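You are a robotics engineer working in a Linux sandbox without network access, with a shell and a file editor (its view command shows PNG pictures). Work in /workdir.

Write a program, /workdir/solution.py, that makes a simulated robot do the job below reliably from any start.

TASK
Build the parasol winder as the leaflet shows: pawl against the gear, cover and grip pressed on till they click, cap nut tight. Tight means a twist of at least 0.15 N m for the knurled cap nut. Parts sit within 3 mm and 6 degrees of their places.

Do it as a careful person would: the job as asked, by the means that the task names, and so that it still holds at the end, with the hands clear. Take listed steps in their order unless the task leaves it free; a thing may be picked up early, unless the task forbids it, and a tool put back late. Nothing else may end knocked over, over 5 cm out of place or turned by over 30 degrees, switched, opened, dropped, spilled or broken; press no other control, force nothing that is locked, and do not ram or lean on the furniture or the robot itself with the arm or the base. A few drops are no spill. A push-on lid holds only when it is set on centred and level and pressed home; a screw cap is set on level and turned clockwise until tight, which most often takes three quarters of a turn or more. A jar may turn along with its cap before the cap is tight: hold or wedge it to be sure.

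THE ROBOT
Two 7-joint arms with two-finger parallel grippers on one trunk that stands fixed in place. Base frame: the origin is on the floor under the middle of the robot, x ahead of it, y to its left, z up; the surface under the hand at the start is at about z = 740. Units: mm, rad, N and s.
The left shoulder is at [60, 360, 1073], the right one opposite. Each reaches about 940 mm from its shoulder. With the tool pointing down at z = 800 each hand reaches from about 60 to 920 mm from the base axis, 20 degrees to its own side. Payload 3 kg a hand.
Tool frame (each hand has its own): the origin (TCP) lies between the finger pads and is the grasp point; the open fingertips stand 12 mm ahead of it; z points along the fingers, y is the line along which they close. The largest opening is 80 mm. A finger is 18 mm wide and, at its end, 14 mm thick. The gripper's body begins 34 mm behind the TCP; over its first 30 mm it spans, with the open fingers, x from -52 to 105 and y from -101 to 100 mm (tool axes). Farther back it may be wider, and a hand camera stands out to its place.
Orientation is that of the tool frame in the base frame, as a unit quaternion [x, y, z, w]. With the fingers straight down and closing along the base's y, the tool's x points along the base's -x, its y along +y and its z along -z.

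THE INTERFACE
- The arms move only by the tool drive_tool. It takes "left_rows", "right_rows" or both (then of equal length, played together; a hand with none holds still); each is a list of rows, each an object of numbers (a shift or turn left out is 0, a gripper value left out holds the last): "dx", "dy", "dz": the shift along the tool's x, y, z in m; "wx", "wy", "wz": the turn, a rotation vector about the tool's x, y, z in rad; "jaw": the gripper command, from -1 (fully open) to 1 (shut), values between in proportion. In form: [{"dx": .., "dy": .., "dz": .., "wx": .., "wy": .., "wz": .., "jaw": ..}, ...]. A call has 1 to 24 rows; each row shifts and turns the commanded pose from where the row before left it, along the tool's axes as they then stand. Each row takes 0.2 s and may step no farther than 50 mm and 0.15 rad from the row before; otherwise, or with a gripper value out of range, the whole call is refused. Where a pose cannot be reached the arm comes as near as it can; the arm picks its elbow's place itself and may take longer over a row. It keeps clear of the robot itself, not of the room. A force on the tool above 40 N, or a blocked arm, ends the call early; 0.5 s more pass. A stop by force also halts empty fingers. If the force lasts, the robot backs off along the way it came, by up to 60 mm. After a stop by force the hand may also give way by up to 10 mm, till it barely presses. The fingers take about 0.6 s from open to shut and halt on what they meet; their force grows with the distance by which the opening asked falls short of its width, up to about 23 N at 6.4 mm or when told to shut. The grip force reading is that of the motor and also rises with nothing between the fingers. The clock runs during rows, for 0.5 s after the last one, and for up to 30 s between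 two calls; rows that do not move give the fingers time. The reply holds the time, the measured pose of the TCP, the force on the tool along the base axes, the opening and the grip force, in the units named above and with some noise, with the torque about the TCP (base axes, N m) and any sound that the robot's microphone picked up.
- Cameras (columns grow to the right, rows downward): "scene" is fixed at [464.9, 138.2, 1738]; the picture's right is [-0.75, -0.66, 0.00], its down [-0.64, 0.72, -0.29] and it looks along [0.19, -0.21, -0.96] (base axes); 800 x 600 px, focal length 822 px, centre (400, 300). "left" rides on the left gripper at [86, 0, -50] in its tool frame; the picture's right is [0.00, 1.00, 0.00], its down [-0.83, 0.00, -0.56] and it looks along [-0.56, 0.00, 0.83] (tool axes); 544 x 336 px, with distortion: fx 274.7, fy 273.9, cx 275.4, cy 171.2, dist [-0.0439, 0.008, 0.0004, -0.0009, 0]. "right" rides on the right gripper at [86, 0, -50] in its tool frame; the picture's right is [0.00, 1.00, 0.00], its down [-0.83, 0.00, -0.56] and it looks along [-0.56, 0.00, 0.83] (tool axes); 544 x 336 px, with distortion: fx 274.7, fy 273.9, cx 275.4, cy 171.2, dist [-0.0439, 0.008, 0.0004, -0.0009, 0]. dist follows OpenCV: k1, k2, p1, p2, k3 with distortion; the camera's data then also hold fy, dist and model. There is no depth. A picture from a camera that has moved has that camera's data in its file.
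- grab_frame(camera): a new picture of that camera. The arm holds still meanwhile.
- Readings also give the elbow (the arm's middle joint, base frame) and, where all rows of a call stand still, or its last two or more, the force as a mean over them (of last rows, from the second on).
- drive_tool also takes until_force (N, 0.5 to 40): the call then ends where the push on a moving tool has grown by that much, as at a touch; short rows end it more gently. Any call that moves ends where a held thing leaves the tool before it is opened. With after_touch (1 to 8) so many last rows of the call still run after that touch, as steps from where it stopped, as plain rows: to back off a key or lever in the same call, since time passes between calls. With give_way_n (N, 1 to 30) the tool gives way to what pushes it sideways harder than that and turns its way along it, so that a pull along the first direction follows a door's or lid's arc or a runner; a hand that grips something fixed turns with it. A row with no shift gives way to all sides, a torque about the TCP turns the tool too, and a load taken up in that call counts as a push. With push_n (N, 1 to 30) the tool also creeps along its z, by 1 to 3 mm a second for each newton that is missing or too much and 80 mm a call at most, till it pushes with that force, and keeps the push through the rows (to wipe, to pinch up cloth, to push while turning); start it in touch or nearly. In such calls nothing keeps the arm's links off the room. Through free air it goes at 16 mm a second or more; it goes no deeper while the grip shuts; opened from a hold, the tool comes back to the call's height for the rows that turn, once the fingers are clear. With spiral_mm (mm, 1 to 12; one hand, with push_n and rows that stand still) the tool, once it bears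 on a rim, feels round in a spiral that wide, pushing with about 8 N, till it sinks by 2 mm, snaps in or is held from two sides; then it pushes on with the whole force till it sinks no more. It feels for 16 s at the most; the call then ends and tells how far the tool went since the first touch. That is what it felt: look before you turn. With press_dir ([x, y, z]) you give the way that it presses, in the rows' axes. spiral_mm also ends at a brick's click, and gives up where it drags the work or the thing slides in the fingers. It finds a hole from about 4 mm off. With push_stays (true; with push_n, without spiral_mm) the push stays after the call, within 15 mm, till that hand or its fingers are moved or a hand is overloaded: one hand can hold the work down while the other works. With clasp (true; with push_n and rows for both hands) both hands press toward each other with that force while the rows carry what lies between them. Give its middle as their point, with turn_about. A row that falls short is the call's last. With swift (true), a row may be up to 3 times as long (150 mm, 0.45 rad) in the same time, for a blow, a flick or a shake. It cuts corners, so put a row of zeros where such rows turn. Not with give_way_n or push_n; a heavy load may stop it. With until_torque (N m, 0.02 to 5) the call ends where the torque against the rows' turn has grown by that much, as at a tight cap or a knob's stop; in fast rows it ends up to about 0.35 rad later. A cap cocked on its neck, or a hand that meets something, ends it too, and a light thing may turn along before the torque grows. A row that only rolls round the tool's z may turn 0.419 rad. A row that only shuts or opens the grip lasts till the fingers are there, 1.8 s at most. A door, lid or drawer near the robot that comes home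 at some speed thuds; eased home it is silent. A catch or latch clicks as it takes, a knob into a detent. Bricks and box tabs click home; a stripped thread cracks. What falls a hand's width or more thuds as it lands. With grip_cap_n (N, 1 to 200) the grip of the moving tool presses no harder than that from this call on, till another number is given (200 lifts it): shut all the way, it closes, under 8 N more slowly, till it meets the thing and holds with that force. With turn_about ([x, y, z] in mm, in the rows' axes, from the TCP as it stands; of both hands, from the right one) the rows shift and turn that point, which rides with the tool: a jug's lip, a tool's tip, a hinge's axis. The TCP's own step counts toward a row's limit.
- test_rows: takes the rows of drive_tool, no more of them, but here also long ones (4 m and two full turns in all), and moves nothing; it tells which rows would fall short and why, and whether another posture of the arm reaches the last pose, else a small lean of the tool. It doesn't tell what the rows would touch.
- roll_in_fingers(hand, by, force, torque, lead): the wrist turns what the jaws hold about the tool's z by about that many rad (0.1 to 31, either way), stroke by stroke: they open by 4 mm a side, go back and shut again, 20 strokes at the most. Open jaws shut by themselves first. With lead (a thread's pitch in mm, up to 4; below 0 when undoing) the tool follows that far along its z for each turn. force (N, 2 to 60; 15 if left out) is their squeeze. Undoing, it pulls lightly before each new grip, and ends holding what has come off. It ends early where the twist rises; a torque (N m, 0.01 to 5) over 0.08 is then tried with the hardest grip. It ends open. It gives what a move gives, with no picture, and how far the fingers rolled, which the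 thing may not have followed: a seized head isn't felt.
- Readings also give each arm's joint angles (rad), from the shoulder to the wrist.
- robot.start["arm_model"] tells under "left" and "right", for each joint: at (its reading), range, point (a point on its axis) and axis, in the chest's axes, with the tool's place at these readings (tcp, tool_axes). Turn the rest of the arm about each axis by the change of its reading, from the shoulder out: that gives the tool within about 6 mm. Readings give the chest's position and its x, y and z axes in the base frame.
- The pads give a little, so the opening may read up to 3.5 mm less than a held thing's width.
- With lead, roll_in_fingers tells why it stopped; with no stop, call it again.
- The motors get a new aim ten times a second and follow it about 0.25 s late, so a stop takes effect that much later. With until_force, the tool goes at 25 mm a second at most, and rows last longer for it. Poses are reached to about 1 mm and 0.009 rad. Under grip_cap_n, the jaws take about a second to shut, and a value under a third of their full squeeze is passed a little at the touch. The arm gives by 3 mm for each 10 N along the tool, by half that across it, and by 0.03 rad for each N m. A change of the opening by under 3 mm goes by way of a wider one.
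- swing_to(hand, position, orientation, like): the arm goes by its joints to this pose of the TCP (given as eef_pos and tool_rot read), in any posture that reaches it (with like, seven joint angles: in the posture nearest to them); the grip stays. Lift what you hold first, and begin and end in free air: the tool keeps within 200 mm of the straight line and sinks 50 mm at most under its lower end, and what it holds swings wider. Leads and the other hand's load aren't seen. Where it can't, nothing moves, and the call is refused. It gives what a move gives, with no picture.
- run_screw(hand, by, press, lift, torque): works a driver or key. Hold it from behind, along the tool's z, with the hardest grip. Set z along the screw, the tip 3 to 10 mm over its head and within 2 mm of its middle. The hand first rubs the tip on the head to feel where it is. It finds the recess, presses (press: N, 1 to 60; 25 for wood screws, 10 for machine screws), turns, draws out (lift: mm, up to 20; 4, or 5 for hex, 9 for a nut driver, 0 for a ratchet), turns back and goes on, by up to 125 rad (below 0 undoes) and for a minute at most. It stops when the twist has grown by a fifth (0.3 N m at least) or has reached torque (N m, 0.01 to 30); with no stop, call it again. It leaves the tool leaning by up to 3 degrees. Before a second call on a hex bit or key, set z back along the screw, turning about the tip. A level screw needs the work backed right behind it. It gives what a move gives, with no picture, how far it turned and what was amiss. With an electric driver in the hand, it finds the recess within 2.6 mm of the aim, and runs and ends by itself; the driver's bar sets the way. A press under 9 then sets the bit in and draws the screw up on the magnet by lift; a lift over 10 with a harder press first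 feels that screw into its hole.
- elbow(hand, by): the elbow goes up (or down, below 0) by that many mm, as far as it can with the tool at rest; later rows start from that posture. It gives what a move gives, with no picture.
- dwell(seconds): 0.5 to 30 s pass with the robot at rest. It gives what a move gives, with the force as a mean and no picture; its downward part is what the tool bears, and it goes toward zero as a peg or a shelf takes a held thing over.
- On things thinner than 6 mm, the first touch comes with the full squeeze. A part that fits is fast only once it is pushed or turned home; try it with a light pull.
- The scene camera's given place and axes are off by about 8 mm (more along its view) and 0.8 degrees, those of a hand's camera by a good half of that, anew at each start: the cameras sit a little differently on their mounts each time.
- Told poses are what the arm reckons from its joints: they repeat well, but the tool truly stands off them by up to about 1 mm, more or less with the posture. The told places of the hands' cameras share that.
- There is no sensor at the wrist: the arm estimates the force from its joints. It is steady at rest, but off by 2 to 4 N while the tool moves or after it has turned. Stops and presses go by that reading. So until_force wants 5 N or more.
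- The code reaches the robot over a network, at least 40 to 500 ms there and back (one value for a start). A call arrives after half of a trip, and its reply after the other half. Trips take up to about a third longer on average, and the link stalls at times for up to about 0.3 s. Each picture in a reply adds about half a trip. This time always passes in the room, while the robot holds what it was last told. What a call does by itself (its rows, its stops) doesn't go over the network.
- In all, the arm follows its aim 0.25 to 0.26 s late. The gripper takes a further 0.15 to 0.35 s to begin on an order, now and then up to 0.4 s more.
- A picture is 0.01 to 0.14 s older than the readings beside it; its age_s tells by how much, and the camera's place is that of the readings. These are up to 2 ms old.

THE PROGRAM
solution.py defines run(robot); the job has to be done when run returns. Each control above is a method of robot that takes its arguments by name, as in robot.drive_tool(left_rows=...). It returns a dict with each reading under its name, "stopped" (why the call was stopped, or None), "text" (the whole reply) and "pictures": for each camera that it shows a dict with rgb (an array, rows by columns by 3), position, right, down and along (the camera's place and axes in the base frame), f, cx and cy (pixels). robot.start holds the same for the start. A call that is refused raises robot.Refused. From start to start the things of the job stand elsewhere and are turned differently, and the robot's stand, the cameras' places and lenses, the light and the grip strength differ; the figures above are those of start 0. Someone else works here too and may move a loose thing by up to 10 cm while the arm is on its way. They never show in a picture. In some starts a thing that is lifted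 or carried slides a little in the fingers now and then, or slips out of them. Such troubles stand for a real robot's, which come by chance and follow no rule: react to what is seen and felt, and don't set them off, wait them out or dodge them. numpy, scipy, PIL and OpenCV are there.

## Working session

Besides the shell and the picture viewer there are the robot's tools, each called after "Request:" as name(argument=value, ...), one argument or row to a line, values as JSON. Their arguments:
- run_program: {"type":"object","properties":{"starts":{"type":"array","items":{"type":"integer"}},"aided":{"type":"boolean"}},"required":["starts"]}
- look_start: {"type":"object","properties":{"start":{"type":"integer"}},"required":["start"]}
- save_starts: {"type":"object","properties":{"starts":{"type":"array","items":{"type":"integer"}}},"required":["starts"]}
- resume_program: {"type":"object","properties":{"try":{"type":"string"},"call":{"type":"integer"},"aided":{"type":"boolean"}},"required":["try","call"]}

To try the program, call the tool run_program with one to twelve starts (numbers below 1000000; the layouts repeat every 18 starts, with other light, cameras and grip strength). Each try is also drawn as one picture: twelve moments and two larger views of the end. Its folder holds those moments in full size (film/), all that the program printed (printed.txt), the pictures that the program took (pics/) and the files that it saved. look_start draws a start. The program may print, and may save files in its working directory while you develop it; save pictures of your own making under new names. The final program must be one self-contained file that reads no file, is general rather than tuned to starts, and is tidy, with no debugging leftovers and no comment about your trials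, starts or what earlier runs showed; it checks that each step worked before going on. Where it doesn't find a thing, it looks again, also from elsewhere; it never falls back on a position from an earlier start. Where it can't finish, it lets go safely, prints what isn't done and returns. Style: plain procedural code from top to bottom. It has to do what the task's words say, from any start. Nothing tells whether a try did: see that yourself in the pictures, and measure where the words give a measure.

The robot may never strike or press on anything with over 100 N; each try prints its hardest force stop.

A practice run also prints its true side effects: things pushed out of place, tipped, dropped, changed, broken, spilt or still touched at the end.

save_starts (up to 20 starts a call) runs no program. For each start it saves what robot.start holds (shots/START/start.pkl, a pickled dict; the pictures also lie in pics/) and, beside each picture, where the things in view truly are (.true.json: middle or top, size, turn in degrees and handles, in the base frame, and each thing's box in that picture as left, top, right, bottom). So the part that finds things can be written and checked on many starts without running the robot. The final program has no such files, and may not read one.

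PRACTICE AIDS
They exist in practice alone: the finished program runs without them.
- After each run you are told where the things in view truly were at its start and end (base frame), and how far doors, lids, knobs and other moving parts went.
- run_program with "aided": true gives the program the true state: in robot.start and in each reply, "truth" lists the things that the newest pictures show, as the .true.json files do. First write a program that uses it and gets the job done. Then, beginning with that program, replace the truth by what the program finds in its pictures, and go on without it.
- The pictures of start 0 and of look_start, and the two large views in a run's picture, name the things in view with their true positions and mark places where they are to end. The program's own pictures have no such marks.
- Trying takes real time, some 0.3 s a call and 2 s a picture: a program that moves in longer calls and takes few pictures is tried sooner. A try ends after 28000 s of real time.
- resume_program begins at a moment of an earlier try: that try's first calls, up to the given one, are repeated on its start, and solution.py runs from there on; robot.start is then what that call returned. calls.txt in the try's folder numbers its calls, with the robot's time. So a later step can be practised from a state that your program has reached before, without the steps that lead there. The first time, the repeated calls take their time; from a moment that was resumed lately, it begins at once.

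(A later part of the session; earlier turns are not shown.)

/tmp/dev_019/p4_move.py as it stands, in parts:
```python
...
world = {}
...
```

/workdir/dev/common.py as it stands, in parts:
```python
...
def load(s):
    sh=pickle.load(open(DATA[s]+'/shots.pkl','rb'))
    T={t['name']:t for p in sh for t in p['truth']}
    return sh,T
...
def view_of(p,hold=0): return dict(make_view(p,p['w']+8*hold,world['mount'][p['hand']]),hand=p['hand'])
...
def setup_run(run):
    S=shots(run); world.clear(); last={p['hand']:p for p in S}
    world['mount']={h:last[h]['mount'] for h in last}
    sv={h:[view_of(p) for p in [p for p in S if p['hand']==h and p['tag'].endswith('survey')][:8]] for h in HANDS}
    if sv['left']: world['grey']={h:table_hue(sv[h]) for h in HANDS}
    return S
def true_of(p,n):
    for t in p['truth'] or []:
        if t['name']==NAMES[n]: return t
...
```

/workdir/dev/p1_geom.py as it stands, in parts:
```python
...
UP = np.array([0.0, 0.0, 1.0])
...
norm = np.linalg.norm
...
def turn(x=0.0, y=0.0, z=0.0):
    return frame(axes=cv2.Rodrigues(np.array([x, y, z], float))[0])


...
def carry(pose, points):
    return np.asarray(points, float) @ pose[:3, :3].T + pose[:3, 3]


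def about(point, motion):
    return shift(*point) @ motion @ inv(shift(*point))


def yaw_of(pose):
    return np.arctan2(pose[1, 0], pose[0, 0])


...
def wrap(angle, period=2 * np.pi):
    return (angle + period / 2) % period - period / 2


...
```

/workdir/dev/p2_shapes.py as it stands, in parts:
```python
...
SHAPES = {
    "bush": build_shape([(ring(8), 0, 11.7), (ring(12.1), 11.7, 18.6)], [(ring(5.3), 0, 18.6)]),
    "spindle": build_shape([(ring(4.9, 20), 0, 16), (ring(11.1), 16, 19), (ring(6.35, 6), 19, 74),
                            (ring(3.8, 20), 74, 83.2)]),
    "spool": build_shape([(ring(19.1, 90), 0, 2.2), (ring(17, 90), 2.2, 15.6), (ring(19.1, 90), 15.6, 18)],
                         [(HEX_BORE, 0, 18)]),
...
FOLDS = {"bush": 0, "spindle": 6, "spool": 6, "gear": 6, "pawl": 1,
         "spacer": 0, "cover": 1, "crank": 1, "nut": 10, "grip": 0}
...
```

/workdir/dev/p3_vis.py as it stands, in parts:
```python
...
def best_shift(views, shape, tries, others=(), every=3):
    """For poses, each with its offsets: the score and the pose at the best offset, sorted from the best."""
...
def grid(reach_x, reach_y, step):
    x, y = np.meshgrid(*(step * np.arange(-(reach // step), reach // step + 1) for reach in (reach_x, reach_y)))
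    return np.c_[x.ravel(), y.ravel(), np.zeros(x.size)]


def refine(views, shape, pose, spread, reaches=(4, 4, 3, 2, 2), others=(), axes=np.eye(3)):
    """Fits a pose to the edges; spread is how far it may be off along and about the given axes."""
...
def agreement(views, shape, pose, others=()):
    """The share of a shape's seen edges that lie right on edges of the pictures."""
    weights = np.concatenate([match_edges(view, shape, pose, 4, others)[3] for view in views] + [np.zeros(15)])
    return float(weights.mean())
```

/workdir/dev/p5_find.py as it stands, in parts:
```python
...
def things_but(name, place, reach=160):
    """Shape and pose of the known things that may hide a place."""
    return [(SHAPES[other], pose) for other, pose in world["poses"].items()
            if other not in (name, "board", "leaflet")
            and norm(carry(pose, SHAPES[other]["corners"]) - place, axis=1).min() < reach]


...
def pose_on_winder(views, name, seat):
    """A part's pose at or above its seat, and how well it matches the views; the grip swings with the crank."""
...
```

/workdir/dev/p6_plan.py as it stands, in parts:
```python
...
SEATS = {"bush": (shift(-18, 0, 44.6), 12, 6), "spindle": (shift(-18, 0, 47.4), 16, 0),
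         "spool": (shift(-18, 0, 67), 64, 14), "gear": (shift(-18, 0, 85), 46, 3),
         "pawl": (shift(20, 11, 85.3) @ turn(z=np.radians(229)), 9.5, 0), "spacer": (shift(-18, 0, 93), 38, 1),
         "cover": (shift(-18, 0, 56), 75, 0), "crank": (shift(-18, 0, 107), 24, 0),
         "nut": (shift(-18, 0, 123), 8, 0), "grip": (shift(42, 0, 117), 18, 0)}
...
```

```bash
cd /workdir; export OMP_NUM_THREADS=1 OPENBLAS_NUM_THREADS=1; cat > dev/t19.py <<'E'
exec(open('/workdir/dev/common.py').read())
def new(views, name, seat):
    shape, others = SHAPES[name], things_but(name, seat[:3, 3])
    offsets = np.vstack([grid(2, 2, 1) + height * UP for height in np.arange(-3, SEATS[name][1] + 4)])
    yaws = np.linspace(-0.5, 0.5, 21) if FOLDS[name] and name != "spool" else [0]
    turns = [turn(z=yaw) for yaw in yaws]
    if name == "grip":
        turns = [about((-60, 0, 0), turn(z=yaw)) for yaw in np.linspace(-0.4, 0.4, 21)]
    _, pose = best_shift(views, shape, [(seat @ aside, offsets) for aside in turns], others, 1)[0]
    pose = refine(views, shape, pose, (1, 1, 1, 0.02, 0.02, 0.1), (6, 6, 5, 4, 3, 2), others)
    return agreement(views, shape, pose, others), pose
out=[]
for run in sys.argv[2:]:
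    try: S=setup_run(run)
    except Exception as e: print(run,e); continue
    i=0
    while i<len(S)-1:
        p,q=S[i],S[i+1]; i+=1
        if not(p['tag'].endswith('inspect') and q['tag'].endswith('inspect') and p['hand']==q['hand']): continue
        i+=1
        name=p['part']
        if name is None or name not in q['poses']: continue
        world['poses']=dict(q['poses']); V=[view_of(p),view_of(q)]
        seat=world['poses']['housing']@SEATS[name][0]
        t=true_of(q,name); there=bool(t) and norm(np.array(t['centre'])-carry(seat,SHAPES[name]['middle']))<6
        a,pa=pose_on_winder(V,name,seat); b,pb=new(V,name,seat)
        out.append((run,p['n'],name,there,a,b,pa[2,3]-seat[2,3],pb[2,3]-seat[2,3],norm(pa[:2,3]-pb[:2,3]),np.degrees(wrap(yaw_of(pa)-yaw_of(pb),2*np.pi)),t and (np.array(t['centre'])-carry(seat,SHAPES[name]['middle'])).round()))
pickle.dump(out,open(sys.argv[1],'wb'))
E
cd runs; (python3 ../dev/t19.py /tmp/o1.pkl 023_* > /tmp/o1.txt 2>&1 &  python3 ../dev/t19.py /tmp/o2.pkl 021_* 020_* >/tmp/o2.txt 2>&1; wait); cat /tmp/o1.txt /tmp/o2.txt
cat > /tmp/b.py <<'E'
import pickle,numpy as np
o=pickle.load(open('/tmp/o1.pkl','rb'))+pickle.load(open('/tmp/o2.pkl','rb'))
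for n in dict.fromkeys(x[2] for x in o):
  for th in (True,False):
    X=[x for x in o if x[2]==n and x[3]==th]
    if X: print(n,th,len(X),'old',np.sort([x[4] for x in X]).round(2)[::1 if th else -1][:4],'new',np.sort([x[5] for x in X]).round(2)[::1 if th else -1][:4], *(('dz',round(max(abs(x[6]-x[7]) for x in X),1),'dxy',round(max(x[8] for x in X),1),'dyaw',round(max(abs(x[9]) for x in X),1)) if th else ()))
for x in o:
    if (x[3] and min(x[4:6])<.36) or (not x[3] and max(x[4:6])>.24): print(*[round(v,2) if isinstance(v,float) else v for v in x])
E
python3 /tmp/b.py
```

```text
bush True 16 old [0.52 0.54 0.57 0.58] new [0.52 0.54 0.57 0.59] dz 0.1 dxy 0.1 dyaw 2.5
bush False 11 old [0.22 0.14 0.12 0.1 ] new [0.21 0.12 0.12 0.1 ]
spindle True 19 old [0.34 0.42 0.42 0.43] new [0.41 0.43 0.43 0.44] dz 0.9 dxy 1.5 dyaw 5.5
spindle False 5 old [0.15 0.15 0.11 0.1 ] new [0.15 0.15 0.14 0.14]
spool True 16 old [0.45 0.46 0.47 0.47] new [0.45 0.47 0.47 0.48] dz 0.2 dxy 0.3 dyaw 0.6
spool False 2 old [0.12 0.12] new [0.13 0.12]
gear True 17 old [0.22 0.23 0.38 0.38] new [0.38 0.39 0.41 0.42] dz 0.8 dxy 1.3 dyaw 30.0
gear False 4 old [0.18 0.17 0.14 0.14] new [0.18 0.18 0.18 0.16]
pawl True 50 old [0.49 0.51 0.53 0.53] new [0.49 0.51 0.53 0.53] dz 0.3 dxy 0.2 dyaw 0.2
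pawl False 5 old [0.21 0.2  0.2  0.19] new [0.23 0.21 0.2  0.19]
spacer True 29 old [0.5  0.51 0.51 0.52] new [0.5  0.51 0.51 0.52] dz 0.3 dxy 0.1 dyaw 3.6
spacer False 5 old [0.18 0.18 0.15 0.15] new [0.19 0.19 0.17 0.17]
cover True 14 old [0.5  0.52 0.53 0.54] new [0.5  0.52 0.53 0.54] dz 0.0 dxy 0.1 dyaw 0.0
cover False 35 old [0.29 0.28 0.21 0.21] new [0.29 0.27 0.24 0.23]
crank True 14 old [0.51 0.53 0.53 0.53] new [0.51 0.53 0.53 0.53] dz 0.3 dxy 0.2 dyaw 0.3
crank False 4 old [0.15 0.13 0.11 0.1 ] new [0.13 0.13 0.13 0.12]
nut True 30 old [0.43 0.44 0.44 0.45] new [0.43 0.44 0.44 0.45] dz 0.3 dxy 0.3 dyaw 35.9
nut False 37 old [0.56 0.55 0.54 0.54] new [0.56 0.55 0.54 0.54]
grip True 34 old [0.54 0.57 0.59 0.62] new [0.53 0.58 0.59 0.6 ] dz 0.2 dxy 0.1 dyaw 6.2
grip False 12 old [0.15 0.14 0.12 0.12] new [0.18 0.18 0.17 0.17]
023_start0 1328 nut False 0.52 0.52 7.45 7.54 0.09 0.57 [ 0. -2.  7.]
023_start0 1335 nut False 0.54 0.54 7.47 7.49 0.02 -0.09 [ 0. -2.  7.]
023_start0 1347 nut False 0.48 0.49 7.04 7.31 0.23 -0.81 [ 0. -1.  7.]
023_start1 1028 nut False 0.52 0.52 6.69 6.69 0.0 0.0 [2. 1. 8.]
023_start1 1035 nut False 0.52 0.52 7.66 7.59 0.05 -0.08 [2. 1. 8.]
023_start1 1046 nut False 0.5 0.5 8.04 7.96 0.05 -0.02 [2. 1. 8.]
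023_start10 473 gear True 0.23 0.45 1.16 0.34 1.34 -25.95 [-2. -3. -1.]
023_start10 483 gear True 0.22 0.44 0.66 0.29 1.31 -26.49 [-2. -3. -1.]
023_start14 1187 nut False 0.51 0.51 7.68 7.7 0.02 0.04 [ 0. -1.  9.]
023_start17 875 nut False 0.47 0.47 6.74 6.74 0.0 0.0 [1. 0. 6.]
023_start17 882 nut False 0.5 0.49 7.5 7.49 0.0 0.11 [1. 0. 6.]
023_start17 893 nut False 0.54 0.54 7.25 7.25 0.0 0.0 [1. 1. 9.]
023_start2 1432 cover False 0.2 0.24 -2.23 -1.47 0.16 -0.48 [-230.   51.  -60.]
023_start2 2503 nut False 0.56 0.56 7.45 7.45 0.0 0.0 [ 1. -1.  8.]
023_start2 2510 nut False 0.54 0.54 7.85 7.85 0.0 0.0 [ 1. -1.  8.]
023_start2 2522 nut False 0.52 0.52 7.17 7.17 0.0 0.0 [1. 0. 8.]
023_start22 1388 nut False 0.51 0.51 7.3 7.3 0.01 0.14 [-1. -2.  9.]
023_start22 1395 nut False 0.49 0.49 7.62 7.62 0.0 0.0 [-1. -2.  9.]
023_start22 1406 nut False 0.45 0.45 7.51 7.49 0.1 0.14 [-0. -2.  7.]
023_start3 1148 nut False 0.48 0.48 7.61 7.79 0.11 -0.03 [ 0. -1.  7.]
023_start3 1155 nut False 0.53 0.53 7.72 7.72 0.0 0.02 [ 0. -1.  7.]
023_start3 1166 nut False 0.51 0.51 7.48 7.48 0.0 0.0 [ 1. -1.  8.]
021_start11 249 spindle True 0.34 0.41 -0.09 0.12 1.5 -4.7 [ 1.  2. -1.]
021_start11 827 nut False 0.5 0.5 7.06 7.06 0.0 0.0 [1. 1. 7.]
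021_start11 837 nut False 0.51 0.51 6.95 6.95 0.0 0.0 [-0.  1.  8.]
021_start12 1047 nut False 0.52 0.52 7.44 7.36 0.06 -0.07 [1. 0. 7.]
021_start12 1057 nut False 0.53 0.53 7.47 7.42 0.02 0.01 [-0. -1.  8.]
021_start13 508 cover False 0.29 0.29 19.08 19.03 0.21 0.08 [108. 187. -57.]
021_start13 543 cover False 0.28 0.27 19.28 19.24 0.13 0.06 [108. 187. -57.]
021_start13 904 nut False 0.51 0.51 7.58 7.64 0.05 0.2 [-2. -0.  7.]
021_start13 914 nut False 0.45 0.45 7.18 7.29 0.1 -0.46 [-1.  0.  8.]
021_start16 998 nut False 0.53 0.53 7.25 7.24 0.01 -0.11 [-0. -0.  8.]
021_start16 1008 nut False 0.43 0.43 6.36 6.36 0.0 0.0 [ 1. -0.  8.]
021_start5 975 nut False 0.55 0.55 7.37 7.37 0.0 0.0 [ 1. -0.  7.]
021_start5 986 nut False 0.54 0.54 7.33 7.24 0.05 -0.02 [2. 0. 8.]
021_start5 1011 nut False 0.51 0.51 7.39 7.29 0.07 -0.24 [2. 0. 8.]
021_start7 1240 nut False 0.49 0.49 7.96 7.77 0.14 -0.59 [2. 0. 7.]
021_start7 1251 nut False 0.51 0.51 7.65 7.58 0.05 -0.02 [0. 0. 8.]
021_start9 795 nut False 0.51 0.51 7.53 7.51 0.02 0.18 [-0. -1.  7.]
021_start9 805 nut False 0.47 0.47 7.38 7.43 0.06 0.45 [ 1. -2.  8.]
```

```bash
cd /workdir; dev/show 023_start2 | sed -n '/INJECT cover/,/== crank/p' | cut -c1-230
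```

```text
INJECT cover lift 1 6
Trying again: the cover slipped in or from the fingers.
== cover call 768 t 1175.4
CHECK cover inf 0.19 2 [-18. 0.1 53.6] yaw 0.1 lean [1. 0.4] <cover -210,82 z0 y13 t90> [-18.3 0.4 121.7] yaw -1.7 lean [-0.2 0.2] <spindle -18,0 z47 y118 t0>
detect cover [-208.7 83.6 28.7] yaw 13.0 lean [-13. 76.9] [0.46] <cover -210,82 z0 y13 t90>
search cover 2 0.44 [-209.9 82.1 28.6] yaw 12.4 lean [-12.4 77.5] <cover -210,82 z0 y13 t90>
search cover 4 0.4 [-209.8 82.2 28.5] yaw 13.0 lean [ 13. -77.] <cover -210,82 z0 y13 t90>
CHECK gear 0.2 0.46 2 [-17.5 -0.2 85.2] yaw -1.6 lean [-0.2 0.2] <gear -18,0 z85 y178 t0> [-18. 0.1 121.7] yaw -1.3 lean [0.2 0.1] <spindle -18,0 z47 y118 t0>
CHECK pawl -0.5 0.64 2 [20.1 11.1 84.8] yaw -140.7 lean [0.1 0.1] <pawl 14,6 z85 y220 t0> [-18.3 0.3 121.7] yaw -1.5 lean [-0.1 0.3] <spindle -18,0 z47 y118 t0> <gear -18,0 z85 y178 t0>
search cover 2 0.47 [-209.8 82. 28.7] yaw 12.6 lean [-12.6 77.4] <cover -210,82 z0 y13 t90>
search cover 4 0.43 [-210. 82.2 28.4] yaw 13.1 lean [ 13.1 -76.9] <cover -210,82 z0 y13 t90>
pick cover left aside t0.7 z1 z 21.0 pitch 1.57 yaws -75.0 -28.0 open 14
grasped [-0.6 0.1 -0.3] [-0. 0.1 -0.1] w 42.8 ag 0.63
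== cover call 953 t 1500.3
CHECK gear -0.1 0.46 2 [-17.5 0.2 84.9] yaw 28.4 lean [-0.2 0. ] <gear -18,0 z85 y178 t0> [-18.1 0.4 121.6] yaw 58.6 lean [0.1 0.2] <spindle -18,0 z47 y118 t0>
CHECK pawl -0.7 0.65 2 [20. 11.3 84.6] yaw -140.6 lean [0.2 0.1] <pawl 14,6 z85 y220 t0> [-18.3 0.6 121.6] yaw 58.3 lean [-0.1 0.4] <spindle -18,0 z47 y118 t0> <gear -18,0 z85 y178 t0>
search cover 2 0.12 [ -19.8 -223.3 17.8] yaw -112.5 lean [-67.5 22.5] <cover -11,-226 z-11 y54 t90>
search cover 4 0.11 [ -32.2 -209.3 10.5] yaw 54.5 lean [-0. -0.] <cover -11,-226 z-11 y54 t90>
Trying again: the cover is not where it was seen.
== cover call 1004 t 1586.7
CHECK cover inf 0.18 2 [-17.8 -0. 53.4] yaw 0.3 lean [0.7 0.6] <cover -11,-226 z-11 y54 t90> [-18.3 0.6 121.6] yaw 58.3 lean [-0.1 0.4] <spindle -18,0 z47 y118 t0>
detect cover [ -9.8 -226.1 17.8] yaw 54.2 lean [ 54.2 -35.8] [0.46] <cover -11,-226 z-11 y54 t90>
search cover 2 0.51 [ -10.9 -225.7 17.1] yaw 54.3 lean [ 54.3 -35.7] <cover -11,-226 z-11 y54 t90>
search cover 4 0.4 [ -10.5 -225.8 17.3] yaw 54.2 lean [ 54.2 -35.8] <cover -11,-226 z-11 y54 t90>
CHECK gear 0.0 0.45 2 [-17.5 -0.2 85. ] yaw 28.5 lean [-0.2 0.2] <gear -18,0 z85 y178 t0> [-18.1 0.1 121.6] yaw 59.0 lean [0.4 0.2] <spindle -18,0 z47 y118 t0>
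CHECK pawl -0.8 0.63 2 [20.1 11.2 84.5] yaw -140.8 lean [ 0.1 -0.1] <pawl 14,6 z85 y220 t0> [-18.3 0.4 121.6] yaw 58.5 lean [0.1 0.5] <spindle -18,0 z47 y118 t0> <gear -18,0 z85 y178 t0>
search cover 2 0.51 [ -10.7 -225.7 17.2] yaw -125.7 lean [-54.3 35.7] <cover -11,-226 z-11 y54 t90>
search cover 4 0.43 [ -10.5 -225.8 17.4] yaw 54.3 lean [ 54.3 -35.7] <cover -11,-226 z-11 y54 t90>
pick cover left aside t0.2 z1 z 50.0 pitch 1.09 yaws -135.0 -101.0 open 14
# 1170 [pick_up, take_hold] l [ -19.6 -288. 55.1] F [-2.6 -2.6 1.5] w 13.7 [TOUCH]
Trying again: something is in the way to the cover.
== cover call 1176 t 1866.5
CHECK gear 0.2 0.48 2 [-17.3 -0.2 85.2] yaw -1.7 lean [-0.3 0.4] <gear -18,0 z85 y178 t0> [-17.8 0.1 121.7] yaw -1.3 lean [0.4 0.4] <spindle -18,0 z47 y118 t0>
CHECK pawl -0.0 0.63 2 [20. 11.1 85.3] yaw -140.7 lean [0.4 0.1] <pawl 14,6 z85 y220 t0> [-18.2 0.5 121.7] yaw -1.3 lean [0.1 0.6] <spindle -18,0 z47 y118 t0> <gear -18,0 z85 y178 t0>
search cover 2 0.51 [ -11.2 -225.6 17.2] yaw 53.9 lean [ 53.9 -36.1] <cover -11,-226 z-11 y54 t90>
search cover 4 0.4 [ -11.2 -225.9 17.3] yaw 54.0 lean [ 54. -36.] <cover -11,-226 z-11 y54 t90>
pick cover left aside t0.0 z1 z 48.0 pitch 0.82 yaws -150.0 -124.0 open 14
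Trying again: the cover was not grasped.
== cover call 1241 t 1993.8
CHECK gear 0.3 0.48 2 [-17.3 -0.2 85.3] yaw -1.7 lean [-0.3 0.3] <gear -18,0 z85 y178 t0> [-17.9 0.2 121.7] yaw -1.3 lean [0.5 0.5] <spindle -18,0 z47 y118 t0>
CHECK pawl -1.1 0.65 2 [20. 11.2 84.2] yaw -140.8 lean [0. 0.] <pawl 14,6 z85 y220 t0> [-18.4 0.4 121.6] yaw -1.8 lean [0.2 0.7] <spindle -18,0 z47 y118 t0> <gear -18,0 z85 y178 t0>
search cover 2 0.51 [ -11.5 -216.4 17.3] yaw 50.9 lean [ 50.9 -39.1] <cover -12,-217 z-11 y51 t90>
search cover 4 0.39 [ -11.4 -216.5 17.3] yaw 50.7 lean [ 50.7 -39.3] <cover -12,-217 z-11 y51 t90>
pick cover left aside t0.2 z1 z 50.0 pitch 1.1 yaws -135.0 -96.0 open 14
# 1300 [pick_up, take_hold] l [ -23.4 -277.8 55.2] F [ 0. -1.3 -0.2] w 14.0 [TOUCH]
Trying again: something is in the way to the cover.
== cover call 1306 t 2116.4
CHECK gear 0.3 0.48 2 [-17.6 -0.1 85.3] yaw 28.4 lean [-0.2 0.3] <gear -18,0 z85 y178 t0> [-18.2 0.1 121.7] yaw 58.3 lean [0.4 0.5] <spindle -18,0 z47 y118 t0>
CHECK pawl -1.1 0.64 2 [20.2 11.3 84.2] yaw -140.6 lean [0.1 0.1] <pawl 14,6 z85 y220 t0> [-18.2 0.5 121.6] yaw 58.6 lean [0.2 0.6] <spindle -18,0 z47 y118 t0> <gear -18,0 z85 y178 t0>
search cover 2 0.53 [ -12. -216.2 17.3] yaw 50.8 lean [-50.8 39.2] <cover -12,-217 z-11 y51 t90>
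search cover 4 0.39 [ -11.6 -216.4 17.3] yaw 50.5 lean [ 50.5 -39.5] <cover -12,-217 z-11 y51 t90>
pick cover right aside t0.7 z1 z 21.0 pitch 1.56 yaws 135.0 25.0 open 14
grasped [-0.3 0. -0.5] [-0.1 -0.2 0. ] w 43.6 ag 0.46
== cover call 1378 t 2259.0
CHECK gear 0.1 0.45 2 [-17.7 -0.1 85.1] yaw 28.3 lean [-0.1 0.4] <gear -18,0 z85 y178 t0> [-18.2 0.1 121.5] yaw 58.8 lean [0.5 0.4] <spindle -18,0 z47 y118 t0>
CHECK pawl -0.7 0.65 2 [20.1 11.2 84.6] yaw -140.8 lean [0.2 0. ] <pawl 14,6 z85 y220 t0> [-18.3 0.5 121.5] yaw 58.6 lean [0.3 0.7] <spindle -18,0 z47 y118 t0> <gear -18,0 z85 y178 t0>
search cover 2 0.07 [ -18.7 -205. 10.1] yaw 124.0 lean [-0. 0.] <cover -52,-231 z-11 y304 t90>
search cover 4 0.09 [ -31.6 -218.8 10.7] yaw 124.2 lean [ 0.1 -0.2] <cover -52,-231 z-11 y304 t90>
Trying again: the cover is not where it was seen.
== cover call 1427 t 2336.8
CHECK cover inf 0.2 2 [-17.9 0.2 53.8] yaw 0.0 lean [1. 0.3] <cover -52,-231 z-11 y304 t90> [-18.3 0.5 121.5] yaw 58.6 lean [0.3 0.7] <spindle -18,0 z47 y118 t0>
detect cover [ -51.2 -230.7 17.7] yaw -55.6 lean [-55.6 -34.4] [0.42] <cover -52,-231 z-11 y304 t90>
search cover 2 0.51 [ -51.6 -230.9 17.3] yaw 124.1 lean [55.9 34.1] <cover -52,-231 z-11 y304 t90>
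search cover 4 0.39 [ -52.2 -230.5 17.4] yaw -56.1 lean [-56.1 -33.9] <cover -52,-231 z-11 y304 t90>
CHECK gear 0.2 0.47 2 [-17.5 -0.2 85.2] yaw -1.6 lean [-0.2 0.1] <gear -18,0 z85 y178 t0> [-18. 0.1 121.5] yaw 58.7 lean [0.6 0.4] <spindle -18,0 z47 y118 t0>
CHECK pawl -0.5 0.66 2 [19.9 11.1 84.8] yaw -140.7 lean [0. 0.] <pawl 14,6 z85 y220 t0> [-18.4 0.4 121.6] yaw 58.3 lean [0.2 0.6] <spindle -18,0 z47 y118 t0> <gear -18,0 z85 y178 t0>
search cover 2 0.47 [ -52.1 -230.1 16.7] yaw -56.0 lean [-56. -34.] <cover -52,-231 z-11 y304 t90>
search cover 4 0.34 [ -52.3 -230.8 17.2] yaw -56.5 lean [-56.5 -33.5] <cover -52,-231 z-11 y304 t90>
pick cover right aside t0.0 z1 z 44.0 pitch 0.84 yaws 150.0 127.0 open 14
# 1594 [pick_up, take_hold] r [ -39.6 -288.5 51.4] F [-0.3 0.5 0.1] w 13.9 [TOUCH]
Trying again: something is in the way to the cover.
== cover call 1600 t 2607.1
CHECK gear -0.2 0.46 2 [-17.6 0.1 84.8] yaw 28.6 lean [-0.3 -0.2] <gear -18,0 z85 y178 t0> [-18.1 0.3 121.5] yaw 58.7 lean [0.4 0.4] <spindle -18,0 z47 y118 t0>
CHECK pawl -0.8 0.65 2 [20.1 11.1 84.5] yaw -140.7 lean [0.2 0. ] <pawl 14,6 z85 y220 t0> [-18.3 0.4 121.5] yaw 58.5 lean [0.2 0.5] <spindle -18,0 z47 y118 t0> <gear -18,0 z85 y178 t0>
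search cover 2 0.52 [ -48.9 -228. 17.2] yaw -52.8 lean [52.8 37.2] <cover -49,-228 z-11 y307 t90>
search cover 4 0.39 [ -49.2 -227.9 17.4] yaw -52.8 lean [-52.8 -37.2] <cover -49,-228 z-11 y307 t90>
pick cover right aside t0.0 z1 z 43.0 pitch 0.71 yaws 150.0 126.0 open 14
# 1660 [pick_up, take_hold] r [ -32. -283.8 60.3] F [-0.8 -0.8 0.7] w 13.7 [TOUCH]
Trying again: something is in the way to the cover.
== cover call 1666 t 2719.1
CHECK gear 0.3 0.48 2 [-17.4 -0.2 85.3] yaw -1.6 lean [-0.2 0.3] <gear -18,0 z85 y178 t0> [-18. 0.1 121.6] yaw 59.1 lean [0.5 0.5] <spindle -18,0 z47 y118 t0>
CHECK pawl -0.9 0.64 2 [20.1 11.2 84.4] yaw -140.6 lean [0.1 0. ] <pawl 14,6 z85 y220 t0> [-18.2 0.3 121.5] yaw 58.4 lean [0.3 0.6] <spindle -18,0 z47 y118 t0> <gear -18,0 z85 y178 t0>
search cover 2 0.51 [ -48.8 -228. 17.2] yaw -52.8 lean [52.8 37.2] <cover -49,-228 z-11 y307 t90>
search cover 4 0.42 [ -49.2 -227.8 17.3] yaw -52.9 lean [-52.9 -37.1] <cover -49,-228 z-11 y307 t90>
pick cover left aside t0.7 z1 z 21.0 pitch 1.56 yaws -150.0 -37.0 open 14
grasped [-0.9 -0.3 -0.9] [0.2 0.1 0. ] w 43.6 ag 0.58
== cover call 1733 t 2840.0
CHECK gear -0.1 0.46 2 [-17.5 0.2 84.9] yaw 28.4 lean [-0.2 0. ] <gear -18,0 z85 y178 t0> [-18. 0.5 121.4] yaw 58.7 lean [0.5 0.6] <spindle -18,0 z47 y118 t0>
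CHECK pawl -1.1 0.64 2 [20. 11.4 84.2] yaw -140.8 lean [0.2 0.1] <pawl 14,6 z85 y220 t0> [-18.4 0.5 121.5] yaw 58.4 lean [0.2 0.7] <spindle -18,0 z47 y118 t0> <gear -18,0 z85 y178 t0>
search cover 2 0.09 [ -18.7 -224.6 18.4] yaw -105.4 lean [-74.6 15.4] <cover -12,-230 z-11 y64 t90>
search cover 4 0.11 [ -31.9 -208.6 10.2] yaw 64.5 lean [0. 0.] <cover -12,-230 z-11 y64 t90>
Trying again: the cover is not where it was seen.
== cover call 1784 t 2924.8
CHECK cover inf 0.18 2 [-18.1 -0. 53.1] yaw 0.4 lean [0.9 0.8] <cover -12,-230 z-11 y64 t90> [-18.4 0.5 121.5] yaw 58.4 lean [0.2 0.7] <spindle -18,0 z47 y118 t0>
detect cover [ -10.6 -231. 18.8] yaw 64.7 lean [ 64.7 -25.3] [0.34, 0.02, 0.04, 0.07, 0.05, 0.05, 0.04, 0.13, 0.11, 0.03] <cover -12,-230 z-11 y64 t90>
search cover 2 0.51 [ -12.4 -229.7 17.1] yaw 64.3 lean [-64.3 25.7] <cover -12,-230 z-11 y64 t90>
search cover 4 0.41 [ -12.2 -229.7 17.6] yaw 64.4 lean [ 64.4 -25.6] <cover -12,-230 z-11 y64 t90>
CHECK gear -0.1 0.46 2 [-17.6 0.1 84.9] yaw 28.3 lean [-0.2 -0.2] <gear -18,0 z85 y178 t0> [-18.2 0.2 121.4] yaw 59.1 lean [0.4 0.4] <spindle -18,0 z47 y118 t0>
CHECK pawl -0.5 0.65 2 [20. 11.1 84.8] yaw -140.6 lean [0.2 0.1] <pawl 14,6 z85 y220 t0> [-18.3 0.5 121.5] yaw 58.7 lean [0.2 0.6] <spindle -18,0 z47 y118 t0> <gear -18,0 z85 y178 t0>
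search cover 2 0.51 [ -12.4 -229.6 17.2] yaw 64.3 lean [-64.3 25.7] <cover -12,-230 z-11 y64 t90>
search cover 4 0.41 [ -12.3 -229.6 17.5] yaw 64.4 lean [ 64.4 -25.6] <cover -12,-230 z-11 y64 t90>
pick cover right aside t0.0 z1 z 44.0 pitch 0.84 yaws -90.0 126.0 open 14
# 1953 [pick_up, take_hold] r [ 33.5 -188.4 58.2] F [ 0.8 -0.1 0.7] w 13.7 [TOUCH]
Trying again: something is in the way to the cover.
== cover call 1959 t 3213.2
CHECK gear -0.2 0.46 2 [-17.6 0.2 84.8] yaw 28.4 lean [-0.1 -0.3] <gear -18,0 z85 y178 t0> [-18.1 0.3 121.4] yaw 58.6 lean [0.3 0.4] <spindle -18,0 z47 y118 t0>
CHECK pawl 0.0 0.65 2 [20.1 10.9 85.3] yaw -140.6 lean [0.4 0.1] <pawl 14,6 z85 y220 t0> [-18.2 0.5 121.5] yaw 58.7 lean [0.1 0.6] <spindle -18,0 z47 y118 t0> <gear -18,0 z85 y178 t0>
search cover 2 0.5 [ -13.8 -229.1 17.3] yaw 65.8 lean [ 65.8 -24.2] <cover -14,-229 z-11 y66 t90>
search cover 4 0.42 [ -13.6 -229.1 17.5] yaw 65.7 lean [ 65.7 -24.3] <cover -14,-229 z-11 y66 t90>
pick cover right aside t0.7 z1 z 21.0 pitch 1.56 yaws 150.0 24.0 open 14
grasped [-0.3 0. -0.8] [ 0.1 0.1 -0. ] w 43.2 ag 0.54
== cover call 2028 t 3343.6
CHECK gear -0.1 0.46 2 [-17.6 -0. 84.9] yaw 28.4 lean [-0.1 0.2] <gear -18,0 z85 y178 t0> [-18.1 0.2 121.5] yaw 58.4 lean [0.3 0.4] <spindle -18,0 z47 y118 t0>
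CHECK pawl -0.7 0.64 2 [20. 11.1 84.6] yaw -140.6 lean [0.1 0. ] <pawl 14,6 z85 y220 t0> [-18.3 0.4 121.5] yaw 58.2 lean [0.1 0.5] <spindle -18,0 z47 y118 t0> <gear -18,0 z85 y178 t0>
search cover 2 0.47 [ -21.9 -205.9 9.7] yaw 119.7 lean [0.1 0.1] <cover -23,-205 z-11 y300 t0>
search cover 4 0.43 [ -21.8 -205.7 9.9] yaw 119.8 lean [-0.3 -0.3] <cover -23,-205 z-11 y300 t0>
pick cover right fit z 46.0 pitch 0.0 yaws 30.0 90.0 open 14
grasped [0.1 1. 0.5] [ 0. -0.2 -0. ] w 57.4 ag 0.58
inhand [-2.9 0.5 -0.8] [-0.1 -0.1 0.2] ag 0.4 [ -2.6 -2.2 144.8] yaw -0.2 lean [-0. 0.1] <cover -2,-2 z145 y0 t0>
# 2092 [fit, insert] r [ -2.9 1. 101.1] F [-1. -0.7 2.8] w 57.4 [heard: snap]
CHECK cover -0.7 0.57 2 [-18.1 0.4 55.3] yaw -0.4 lean [-0.1 -0.4] <cover -0,0 z56 y0 t0> [-18.3 0.5 121.5] yaw 60.6 lean [0.3 0.5] <spindle -18,0 z47 y118 t0>
== crank call 2106 t 3477.8
```

```bash
cd /workdir; cat dev/p6_plan.py
```

```text
# ---------------------------------------------------------------- planning

# The ways to hold each part: its width there, the place along its x, the heights between which
# the pads touch it, and the hand's possible turns in degrees.
ANY_TURN, FLATS, TOOTH_GAPS, RIBS = range(0, 360, 15), range(0, 360, 60), range(15, 360, 30), range(0, 360, 18)
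HOLDS = {"bush": [(24, 0, 12, 18.6, ANY_TURN), (16, 0, 0, 7, ANY_TURN)],
         "spindle": [(11, 0, 48, 72, FLATS), (11, 0, 63, 72, FLATS), (12, 0, 54, 61, ANY_TURN),
                     (12, 0, 36, 43, ANY_TURN), (10, 0, 2, 8, ANY_TURN)],
         "spool": [(38, 0, 8, 18, ANY_TURN), (38, 0, 12, 18, ANY_TURN)],
         "gear": [(40, 0, 1.5, 8, TOOTH_GAPS), (40, 0, 3.5, 8, TOOTH_GAPS), (40, 0, 0, 4.5, TOOTH_GAPS)],
         "pawl": [(14, -1, 2, 9, (0, 180)), (14, -1, 4, 9, (0, 180))],
         "spacer": [(23, 0, 4, 14, ANY_TURN), (23, 0, 8, 14, ANY_TURN), (23, 0, 0, 6, ANY_TURN)],
         "cover": [(58, 14, 34, 43, (0, 180))] + [(58, x, 15, 27, (0, 180)) for x in (-22, 58)],
         "crank": [(24, 0, 4, 16, (-20, 0, 20, 160, 180, 200)), (24, 0, 11.2, 16, ANY_TURN),
                   (8, 60.3, 14, 27, ANY_TURN), (8, 60.3, 18.5, 22.5, (90, 270))],
         "nut": [(26, 0, 2, 10, RIBS), (26, 0, 5, 10, RIBS), (26, 0, 0, 6, RIBS)],
         "grip": [(22, 0, 14, 38, ANY_TURN), (22, 0, 26, 38, ANY_TURN), (22, 0, 15, 22, ANY_TURN),
                  (22, 0, 2, 9, ANY_TURN)]}
# Each part's place on the housing, and how far above it the part first meets the others and is let go.
SEATS = {"bush": (shift(-18, 0, 44.6), 12, 6), "spindle": (shift(-18, 0, 47.4), 16, 0),
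         "spool": (shift(-18, 0, 67), 64, 14), "gear": (shift(-18, 0, 85), 46, 3),
         "pawl": (shift(20, 11, 85.3) @ turn(z=np.radians(229)), 9.5, 0), "spacer": (shift(-18, 0, 93), 38, 1),
         "cover": (shift(-18, 0, 56), 75, 0), "crank": (shift(-18, 0, 107), 24, 0),
         "nut": (shift(-18, 0, 123), 8, 0), "grip": (shift(42, 0, 117), 18, 0)}
# How far above its place a part may stand once it is set on.
PROUD = dict.fromkeys(ORDER, 2.0) | {"nut": 10.0}
KEYED = ("spool", "gear", "crank")
# The hand behind its fingers as boxes: palm, back, wrist, the block on one side, the camera and its stalk on the other.
HAND_BODY = np.array([[(-22, -102, -60), (22, 102, -34)], [(-31, -104, -160), (31, 104, -60)],
                      [(-50, -50, -220), (50, 50, -98)], [(-55, -20, -98), (-22, 20, -42)],
                      [(68, -18, -86), (107, 18, -48)], [(22, -10, -98), (80, 10, -70)]], float)
TRAVEL_HEIGHT = TABLE_HEIGHT + 205
PARKED = {hand: hand_pose((390, side * 370, TABLE_HEIGHT + 260)) for hand, side in HANDS.items()}


def obstacles(*but):
    """Points on all known things."""
    clouds = [carry(pose, SHAPES[name]["edges"][:, :3]) for name, pose in world["poses"].items() if name not in but]
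    if "leaflet" in world["poses"]:
        clouds.append(carry(world["poses"]["leaflet"], grid(216, 152, 8) + (0, 154, 3)))
    return np.vstack(clouds)


def hand_boxes(width):
    return np.vstack([finger_boxes(width), HAND_BODY])


def clearance(pose, width, cloud):
    """The gap between the hand and the points of a cloud, up to 15; below 0 at the ground or near the walls."""
    boxes = hand_boxes(width)
    corners = carry(pose, box_corners(boxes))
    x, y, _ = carry(inv(world["poses"]["board"]), corners).T
    if (corners[..., 2] - ground(corners)).min() < 0.3 or abs(x).max() > 555 or y.max() > 365:
        return -1.0
    points = carry(inv(pose), cloud[cloud[:, 2] > corners[..., 2].min() - 0.3])
    points = points[norm(points[:, :2], axis=1) < 125, None]
    return norm(np.maximum(np.maximum(boxes[:, 0] - points, points - boxes[:, 1]), 0), axis=2).min(initial=15)


def fits_hand(name, grasp, width):
    """Whether a part stays out of the open fingers and the body of the hand."""
    boxes, points = hand_boxes(width + 6), carry(inv(grasp), SHAPES[name]["skin"])[:, None]
    return not ((points > boxes[:, 0]) & (points < boxes[:, 1])).all(2).any()


def travel_pose(pose):
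    return at_height(pose, max(pose[2, 3], TRAVEL_HEIGHT))


def in_reach(hand, *poses):
    """Whether the arm reaches the poses, with fingers and wrist clear of the other arm where that is parked."""
    for pose in poses:
        ends = carry(pose, [(0, 0, 0), (0, 0, -320)])[:, :2]
        gaps = norm(ends - PARKED[OTHER[hand]][:2, 3], axis=1)
        if (HANDS[hand] * ends[:, 1] < -260).any() or (gaps < 235).any() or posture(hand, pose)[1] < 0.1:
            return False
    return True


def grasps(name, pitches):
    """Poses of the tool in a part's frame, each with the part's width there and a cost."""
    rise = world["poses"][name][2, :2]
    for width, x, low, high, turns in HOLDS[name]:
        for spin in np.radians(turns) + (np.arctan2(rise[1], rise[0]) if turns is ANY_TURN else 0):
            for pitch in pitches:
                grasp = hand_pose((x, 0, (low + high) / 2), spin, pitch) @ shift(z=(high - low) / 2 - 12)
                yield grasp, width, 2 * abs(pitch) + 4 / (high - low)


def rough_grasps(name):
    """As grasps, but from any side, for a part that lies awkwardly; it squares itself between the pads."""
    pose, shape = world["poses"][name], SHAPES[name]
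    for yaw, pitch, side in product(np.radians(ANY_TURN), np.arange(-0.36, 1, 0.12), (0, -1, 1)):
        grasp = inv(pose) @ hand_pose(carry(pose, shape["skin"].mean(0)), yaw, pitch)
        grasp = grasp @ shift(side * max(6, np.ptp(carry(inv(grasp), shape["skin"])[:, 0]) / 4))
        points = carry(inv(grasp), shape["edges"][:, :3])
        x, y, z = points[abs(points[:, 0]) < 10].T
        for depth in (3.8, *np.maximum(min(np.ptp(z), 24) * np.array([0.55, 0.75]), 4)):
            held = z < z.min() + depth
            width = np.ptp(y[held])
            taper = width - np.ptp(y[z < z.min() + depth - 2.5])
            slant = width - np.ptp(y[held & (abs(x) < abs(x[held]).min() + 3)])
            if width < 70 and taper < 1.5:
                yield (grasp @ shift(0, y[held].min() + width / 2, z.min() + depth - 12), width,
                       2 * abs(pitch) + abs(side) + slant / 3 + 12 / depth)


def alike(name, pose):
    """The poses that look the same as this one."""
    count = FOLDS[name] or 24
    return [pose @ turn(z=2 * np.pi * k / count) for k in range(count)]


def strain(hand, pose):
    """How far a pose is from the hand's easiest: on its own side, fingers down, wrist in mid range."""
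    twist = wrist_yaw(hand, pose) - bearing(hand, pose) + HANDS[hand] * np.pi / 4
    return 0.03 * twist ** 2 + tilt_of(pose @ DOWN) + max(0, -HANDS[hand] * pose[1, 3]) / 300


def times_missed(pose):
    """How often a grasp with nearly this pose of the tool has failed."""
    steps = [inv(pose) @ missed for missed in world["missed"]]
    return sum(norm(step[:3, 3]) < 10 and norm(turn_of(step)) < 0.3 for step in steps)


def can_get_to(hand, pose, opening, cloud):
    """Whether the open hand can come straight down to a pose."""
    return (in_reach(hand, pose, travel_pose(pose))
            and all(clearance(shift(z=height) @ pose, opening, cloud) > 0.5 for height in range(12, 72, 12)))


def plan(name, hands, holds, goals_for):
    """The easiest way to move a part, or None; goals_for gives the poses to which a hold may bring it, with costs."""
    cloud, options = obstacles(name), []
    for grasp, width, cost in holds:
        pose = world["poses"][name] @ grasp
        room = clearance(pose, width + 6, cloud) if pose[2, 2] < -0.4 and fits_hand(name, grasp, width) else 0
        goals = list(goals_for(grasp, width)) if room > 1.5 else []
        for hand in hands if goals else ():
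            effort = cost + strain(hand, pose) + 5 / room + 2 * times_missed(pose)
            move = dict(name=name, hand=hand, grasp=grasp, width=width, opening=width + 6 + min(room - 1.5, 8))
            options.append((effort + min(extra for _, extra in goals), effort, goals, move))
    least, best = np.inf, None
    for bound, effort, goals, move in sorted(options, key=lambda option: option[0]):
        hand, grasp, pose = move["hand"], move["grasp"], world["poses"][name] @ move["grasp"]
        if bound + 0.5 > least:
            break
        for goal, extra in goals if can_get_to(hand, pose, move["opening"], cloud) else ():
            end = goal @ grasp
            total = effort + extra + strain(hand, end)
            room = clearance(end, move["width"] + 6, cloud) if total + 0.3 < least else 0
            if room > 1 and total + 5 / room < least and in_reach(hand, end, travel_pose(end)):
                least, best = total + 5 / room, dict(move, goal=goal, aside=False)
    return best


def plan_fitting(name, hands, pitches=(0, -0.17, 0.17, -0.35, 0.35)):
    """A move to the part's place, with the hand close enough to the bore to push the part home."""
    seat, _, drop = SEATS[name]
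    goals = [(goal, 0) for goal in alike(name, world["poses"]["housing"] @ shift(z=drop) @ seat)]
    return plan(name, hands, grasps(name, pitches), lambda grasp, _: goals if norm(grasp[:2, 3]) < 19 else [])


def free_spot(name):
    """A flat place within easy reach of both hands that has room round it."""
    radius = SHAPES[name]["span"] / 2
    spots = carry(world["poses"]["board"], grid(270, 170, 15) - (0, 50, 0))
    spots = spots[abs(beyond_board(spots).max(1)) > radius + 20]
    room = spatial.KDTree(obstacles(name, "board")[:, :2]).query(spots[:, :2])[0]
    return spots[(np.minimum(room, radius + 90) - norm(spots[:, :2] - (520, 0), axis=1) / 8).argmax()]


def tipping_angle(name, axes):
    """How far a part that rests with these axes can lean towards +x and still fall back."""
    leans = np.arange(0, 1.5, 0.03)
    x, _, z = carry(axes, SHAPES[name]["skin"] - SHAPES[name]["skin"].mean(0)).T
    heights = (np.outer(np.sin(leans), x) - np.outer(np.cos(leans), z)).max(1)
    before_fall = np.cumprod(heights > np.maximum.accumulate(heights) - 0.5)
    return leans[(heights * before_fall).argmax()]


def ways_to_rest(name, spot, grasp, width):
    """Poses in which a held part may be let go at a spot, with their costs; upright is best, but for the spindle.

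    Where the hand cannot set the part down flat, the part leans a little, or is let go just above the ground.
    """
    floor, hand = ground(spot) + 1, carry(grasp, box_corners(hand_boxes(width + 6)))
    for rest in [np.eye(4)] * (name != "spindle") + TOPPLED[name]:
        if FOLDS[name] != 1:
            rest = rest @ turn(z=-np.pi / 2 - np.arctan2(grasp[1, 2], grasp[0, 2]))
        rest = turn(z=-np.arctan2((rest @ grasp)[1, 2], (rest @ grasp)[0, 2])) @ rest
        tipping = min(tipping_angle(name, turn(z=aside) @ rest) for aside in (-0.6, -0.3, 0, 0.3, 0.6))
        for share in (0, 0.25, 0.5, 0.75):
            goal = set_down(name, turn(y=share * tipping) @ rest, spot, floor)
            fall = max(0, floor - carry(goal, hand)[..., 2].min())
            if fall < np.clip(40 * tipping ** 2, 18, 30) and (goal @ grasp)[2, 2] < -0.3:
                for yaw in np.radians(ANY_TURN[::2]):
                    yield about(spot, turn(z=yaw)) @ shift(z=fall) @ goal, 10 * tilt_of(rest) + 4 * share + fall / 5


def plan_setting_down(name, hands, holds):
    spot = free_spot(name)
    move = plan(name, hands, holds, lambda grasp, width: ways_to_rest(name, spot, grasp, width))
    return move and dict(move, aside=True)


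def plan_move(name, hands=HANDS):
    """A move to the part's place if there is one, else to a free spot; a toppled spindle is fitted aslant."""
    return (name == ORDER[len(world["fitted"])] and plan_fitting(name, hands)
            or name == "spindle" and plan_fitting(name, hands, np.radians(range(-90, 91, 10)))
            or plan_setting_down(name, hands, grasps(name, np.radians(range(-170, 181, 10)))))


def plan_rough_move(name):
    return plan_setting_down(name, HANDS, rough_grasps(name))


def in_the_way(name, planner):
    """A loose part that keeps the hands from this one, or None."""
    poses, middle = dict(world["poses"]), carry(world["poses"][name], SHAPES[name]["middle"])
    gaps = {other: norm(carry(pose, SHAPES[other]["skin"]) - middle, axis=1).min()
            for other, pose in poses.items() if other in ORDER and other not in world["fitted"] + [name]}
    blocking = None
    for other in sorted(gaps, key=gaps.get):
        if gaps[other] < 120 and not blocking:
            del world["poses"][other]
            blocking = planner(name) and other
    world["poses"] = poses
    return blocking


def aimed(place, distance, yaw, pitch):
    """The tool pose at which its camera looks at a place."""
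    return hand_pose(place, yaw, pitch) @ shift(*-carry(CAMERA, distance * UP))


def outlooks(hand, place, yaw, others=(), spread=0.6, used=()):
    """Two new poses, one on each side of a yaw, from which a hand's camera sees a place past the others."""
    cloud, poses = obstacles(), []
    for side in (-1, 1):
        tries = [(abs(aside - spread) + 2 * abs(pitch) + distance / 40, aimed(place, distance, yaw + side * aside, pitch))
                 for aside in np.arange(-2.4, 3, 0.3) for pitch in (0, 0.35, -0.3) for distance in (135, 165, 200)]
        for _, pose in sorted(tries, key=lambda entry: entry[0]):
            eye = carry(pose, CAMERA[:3, 3])
            if (all(norm(eye - carry(other, CAMERA[:3, 3])) > 70 for other in (*poses, *used))
                    and clearance(shift(z=-12) @ pose, 80, cloud) >= 15
                    and not any(hidden(shape, carry(inv(at), place + grid(8, 8, 8)), carry(inv(at), eye)).any()
                                for shape, at in others) and in_reach(hand, pose, travel_pose(pose))):
                poses.append(pose)
                break
    return poses
```

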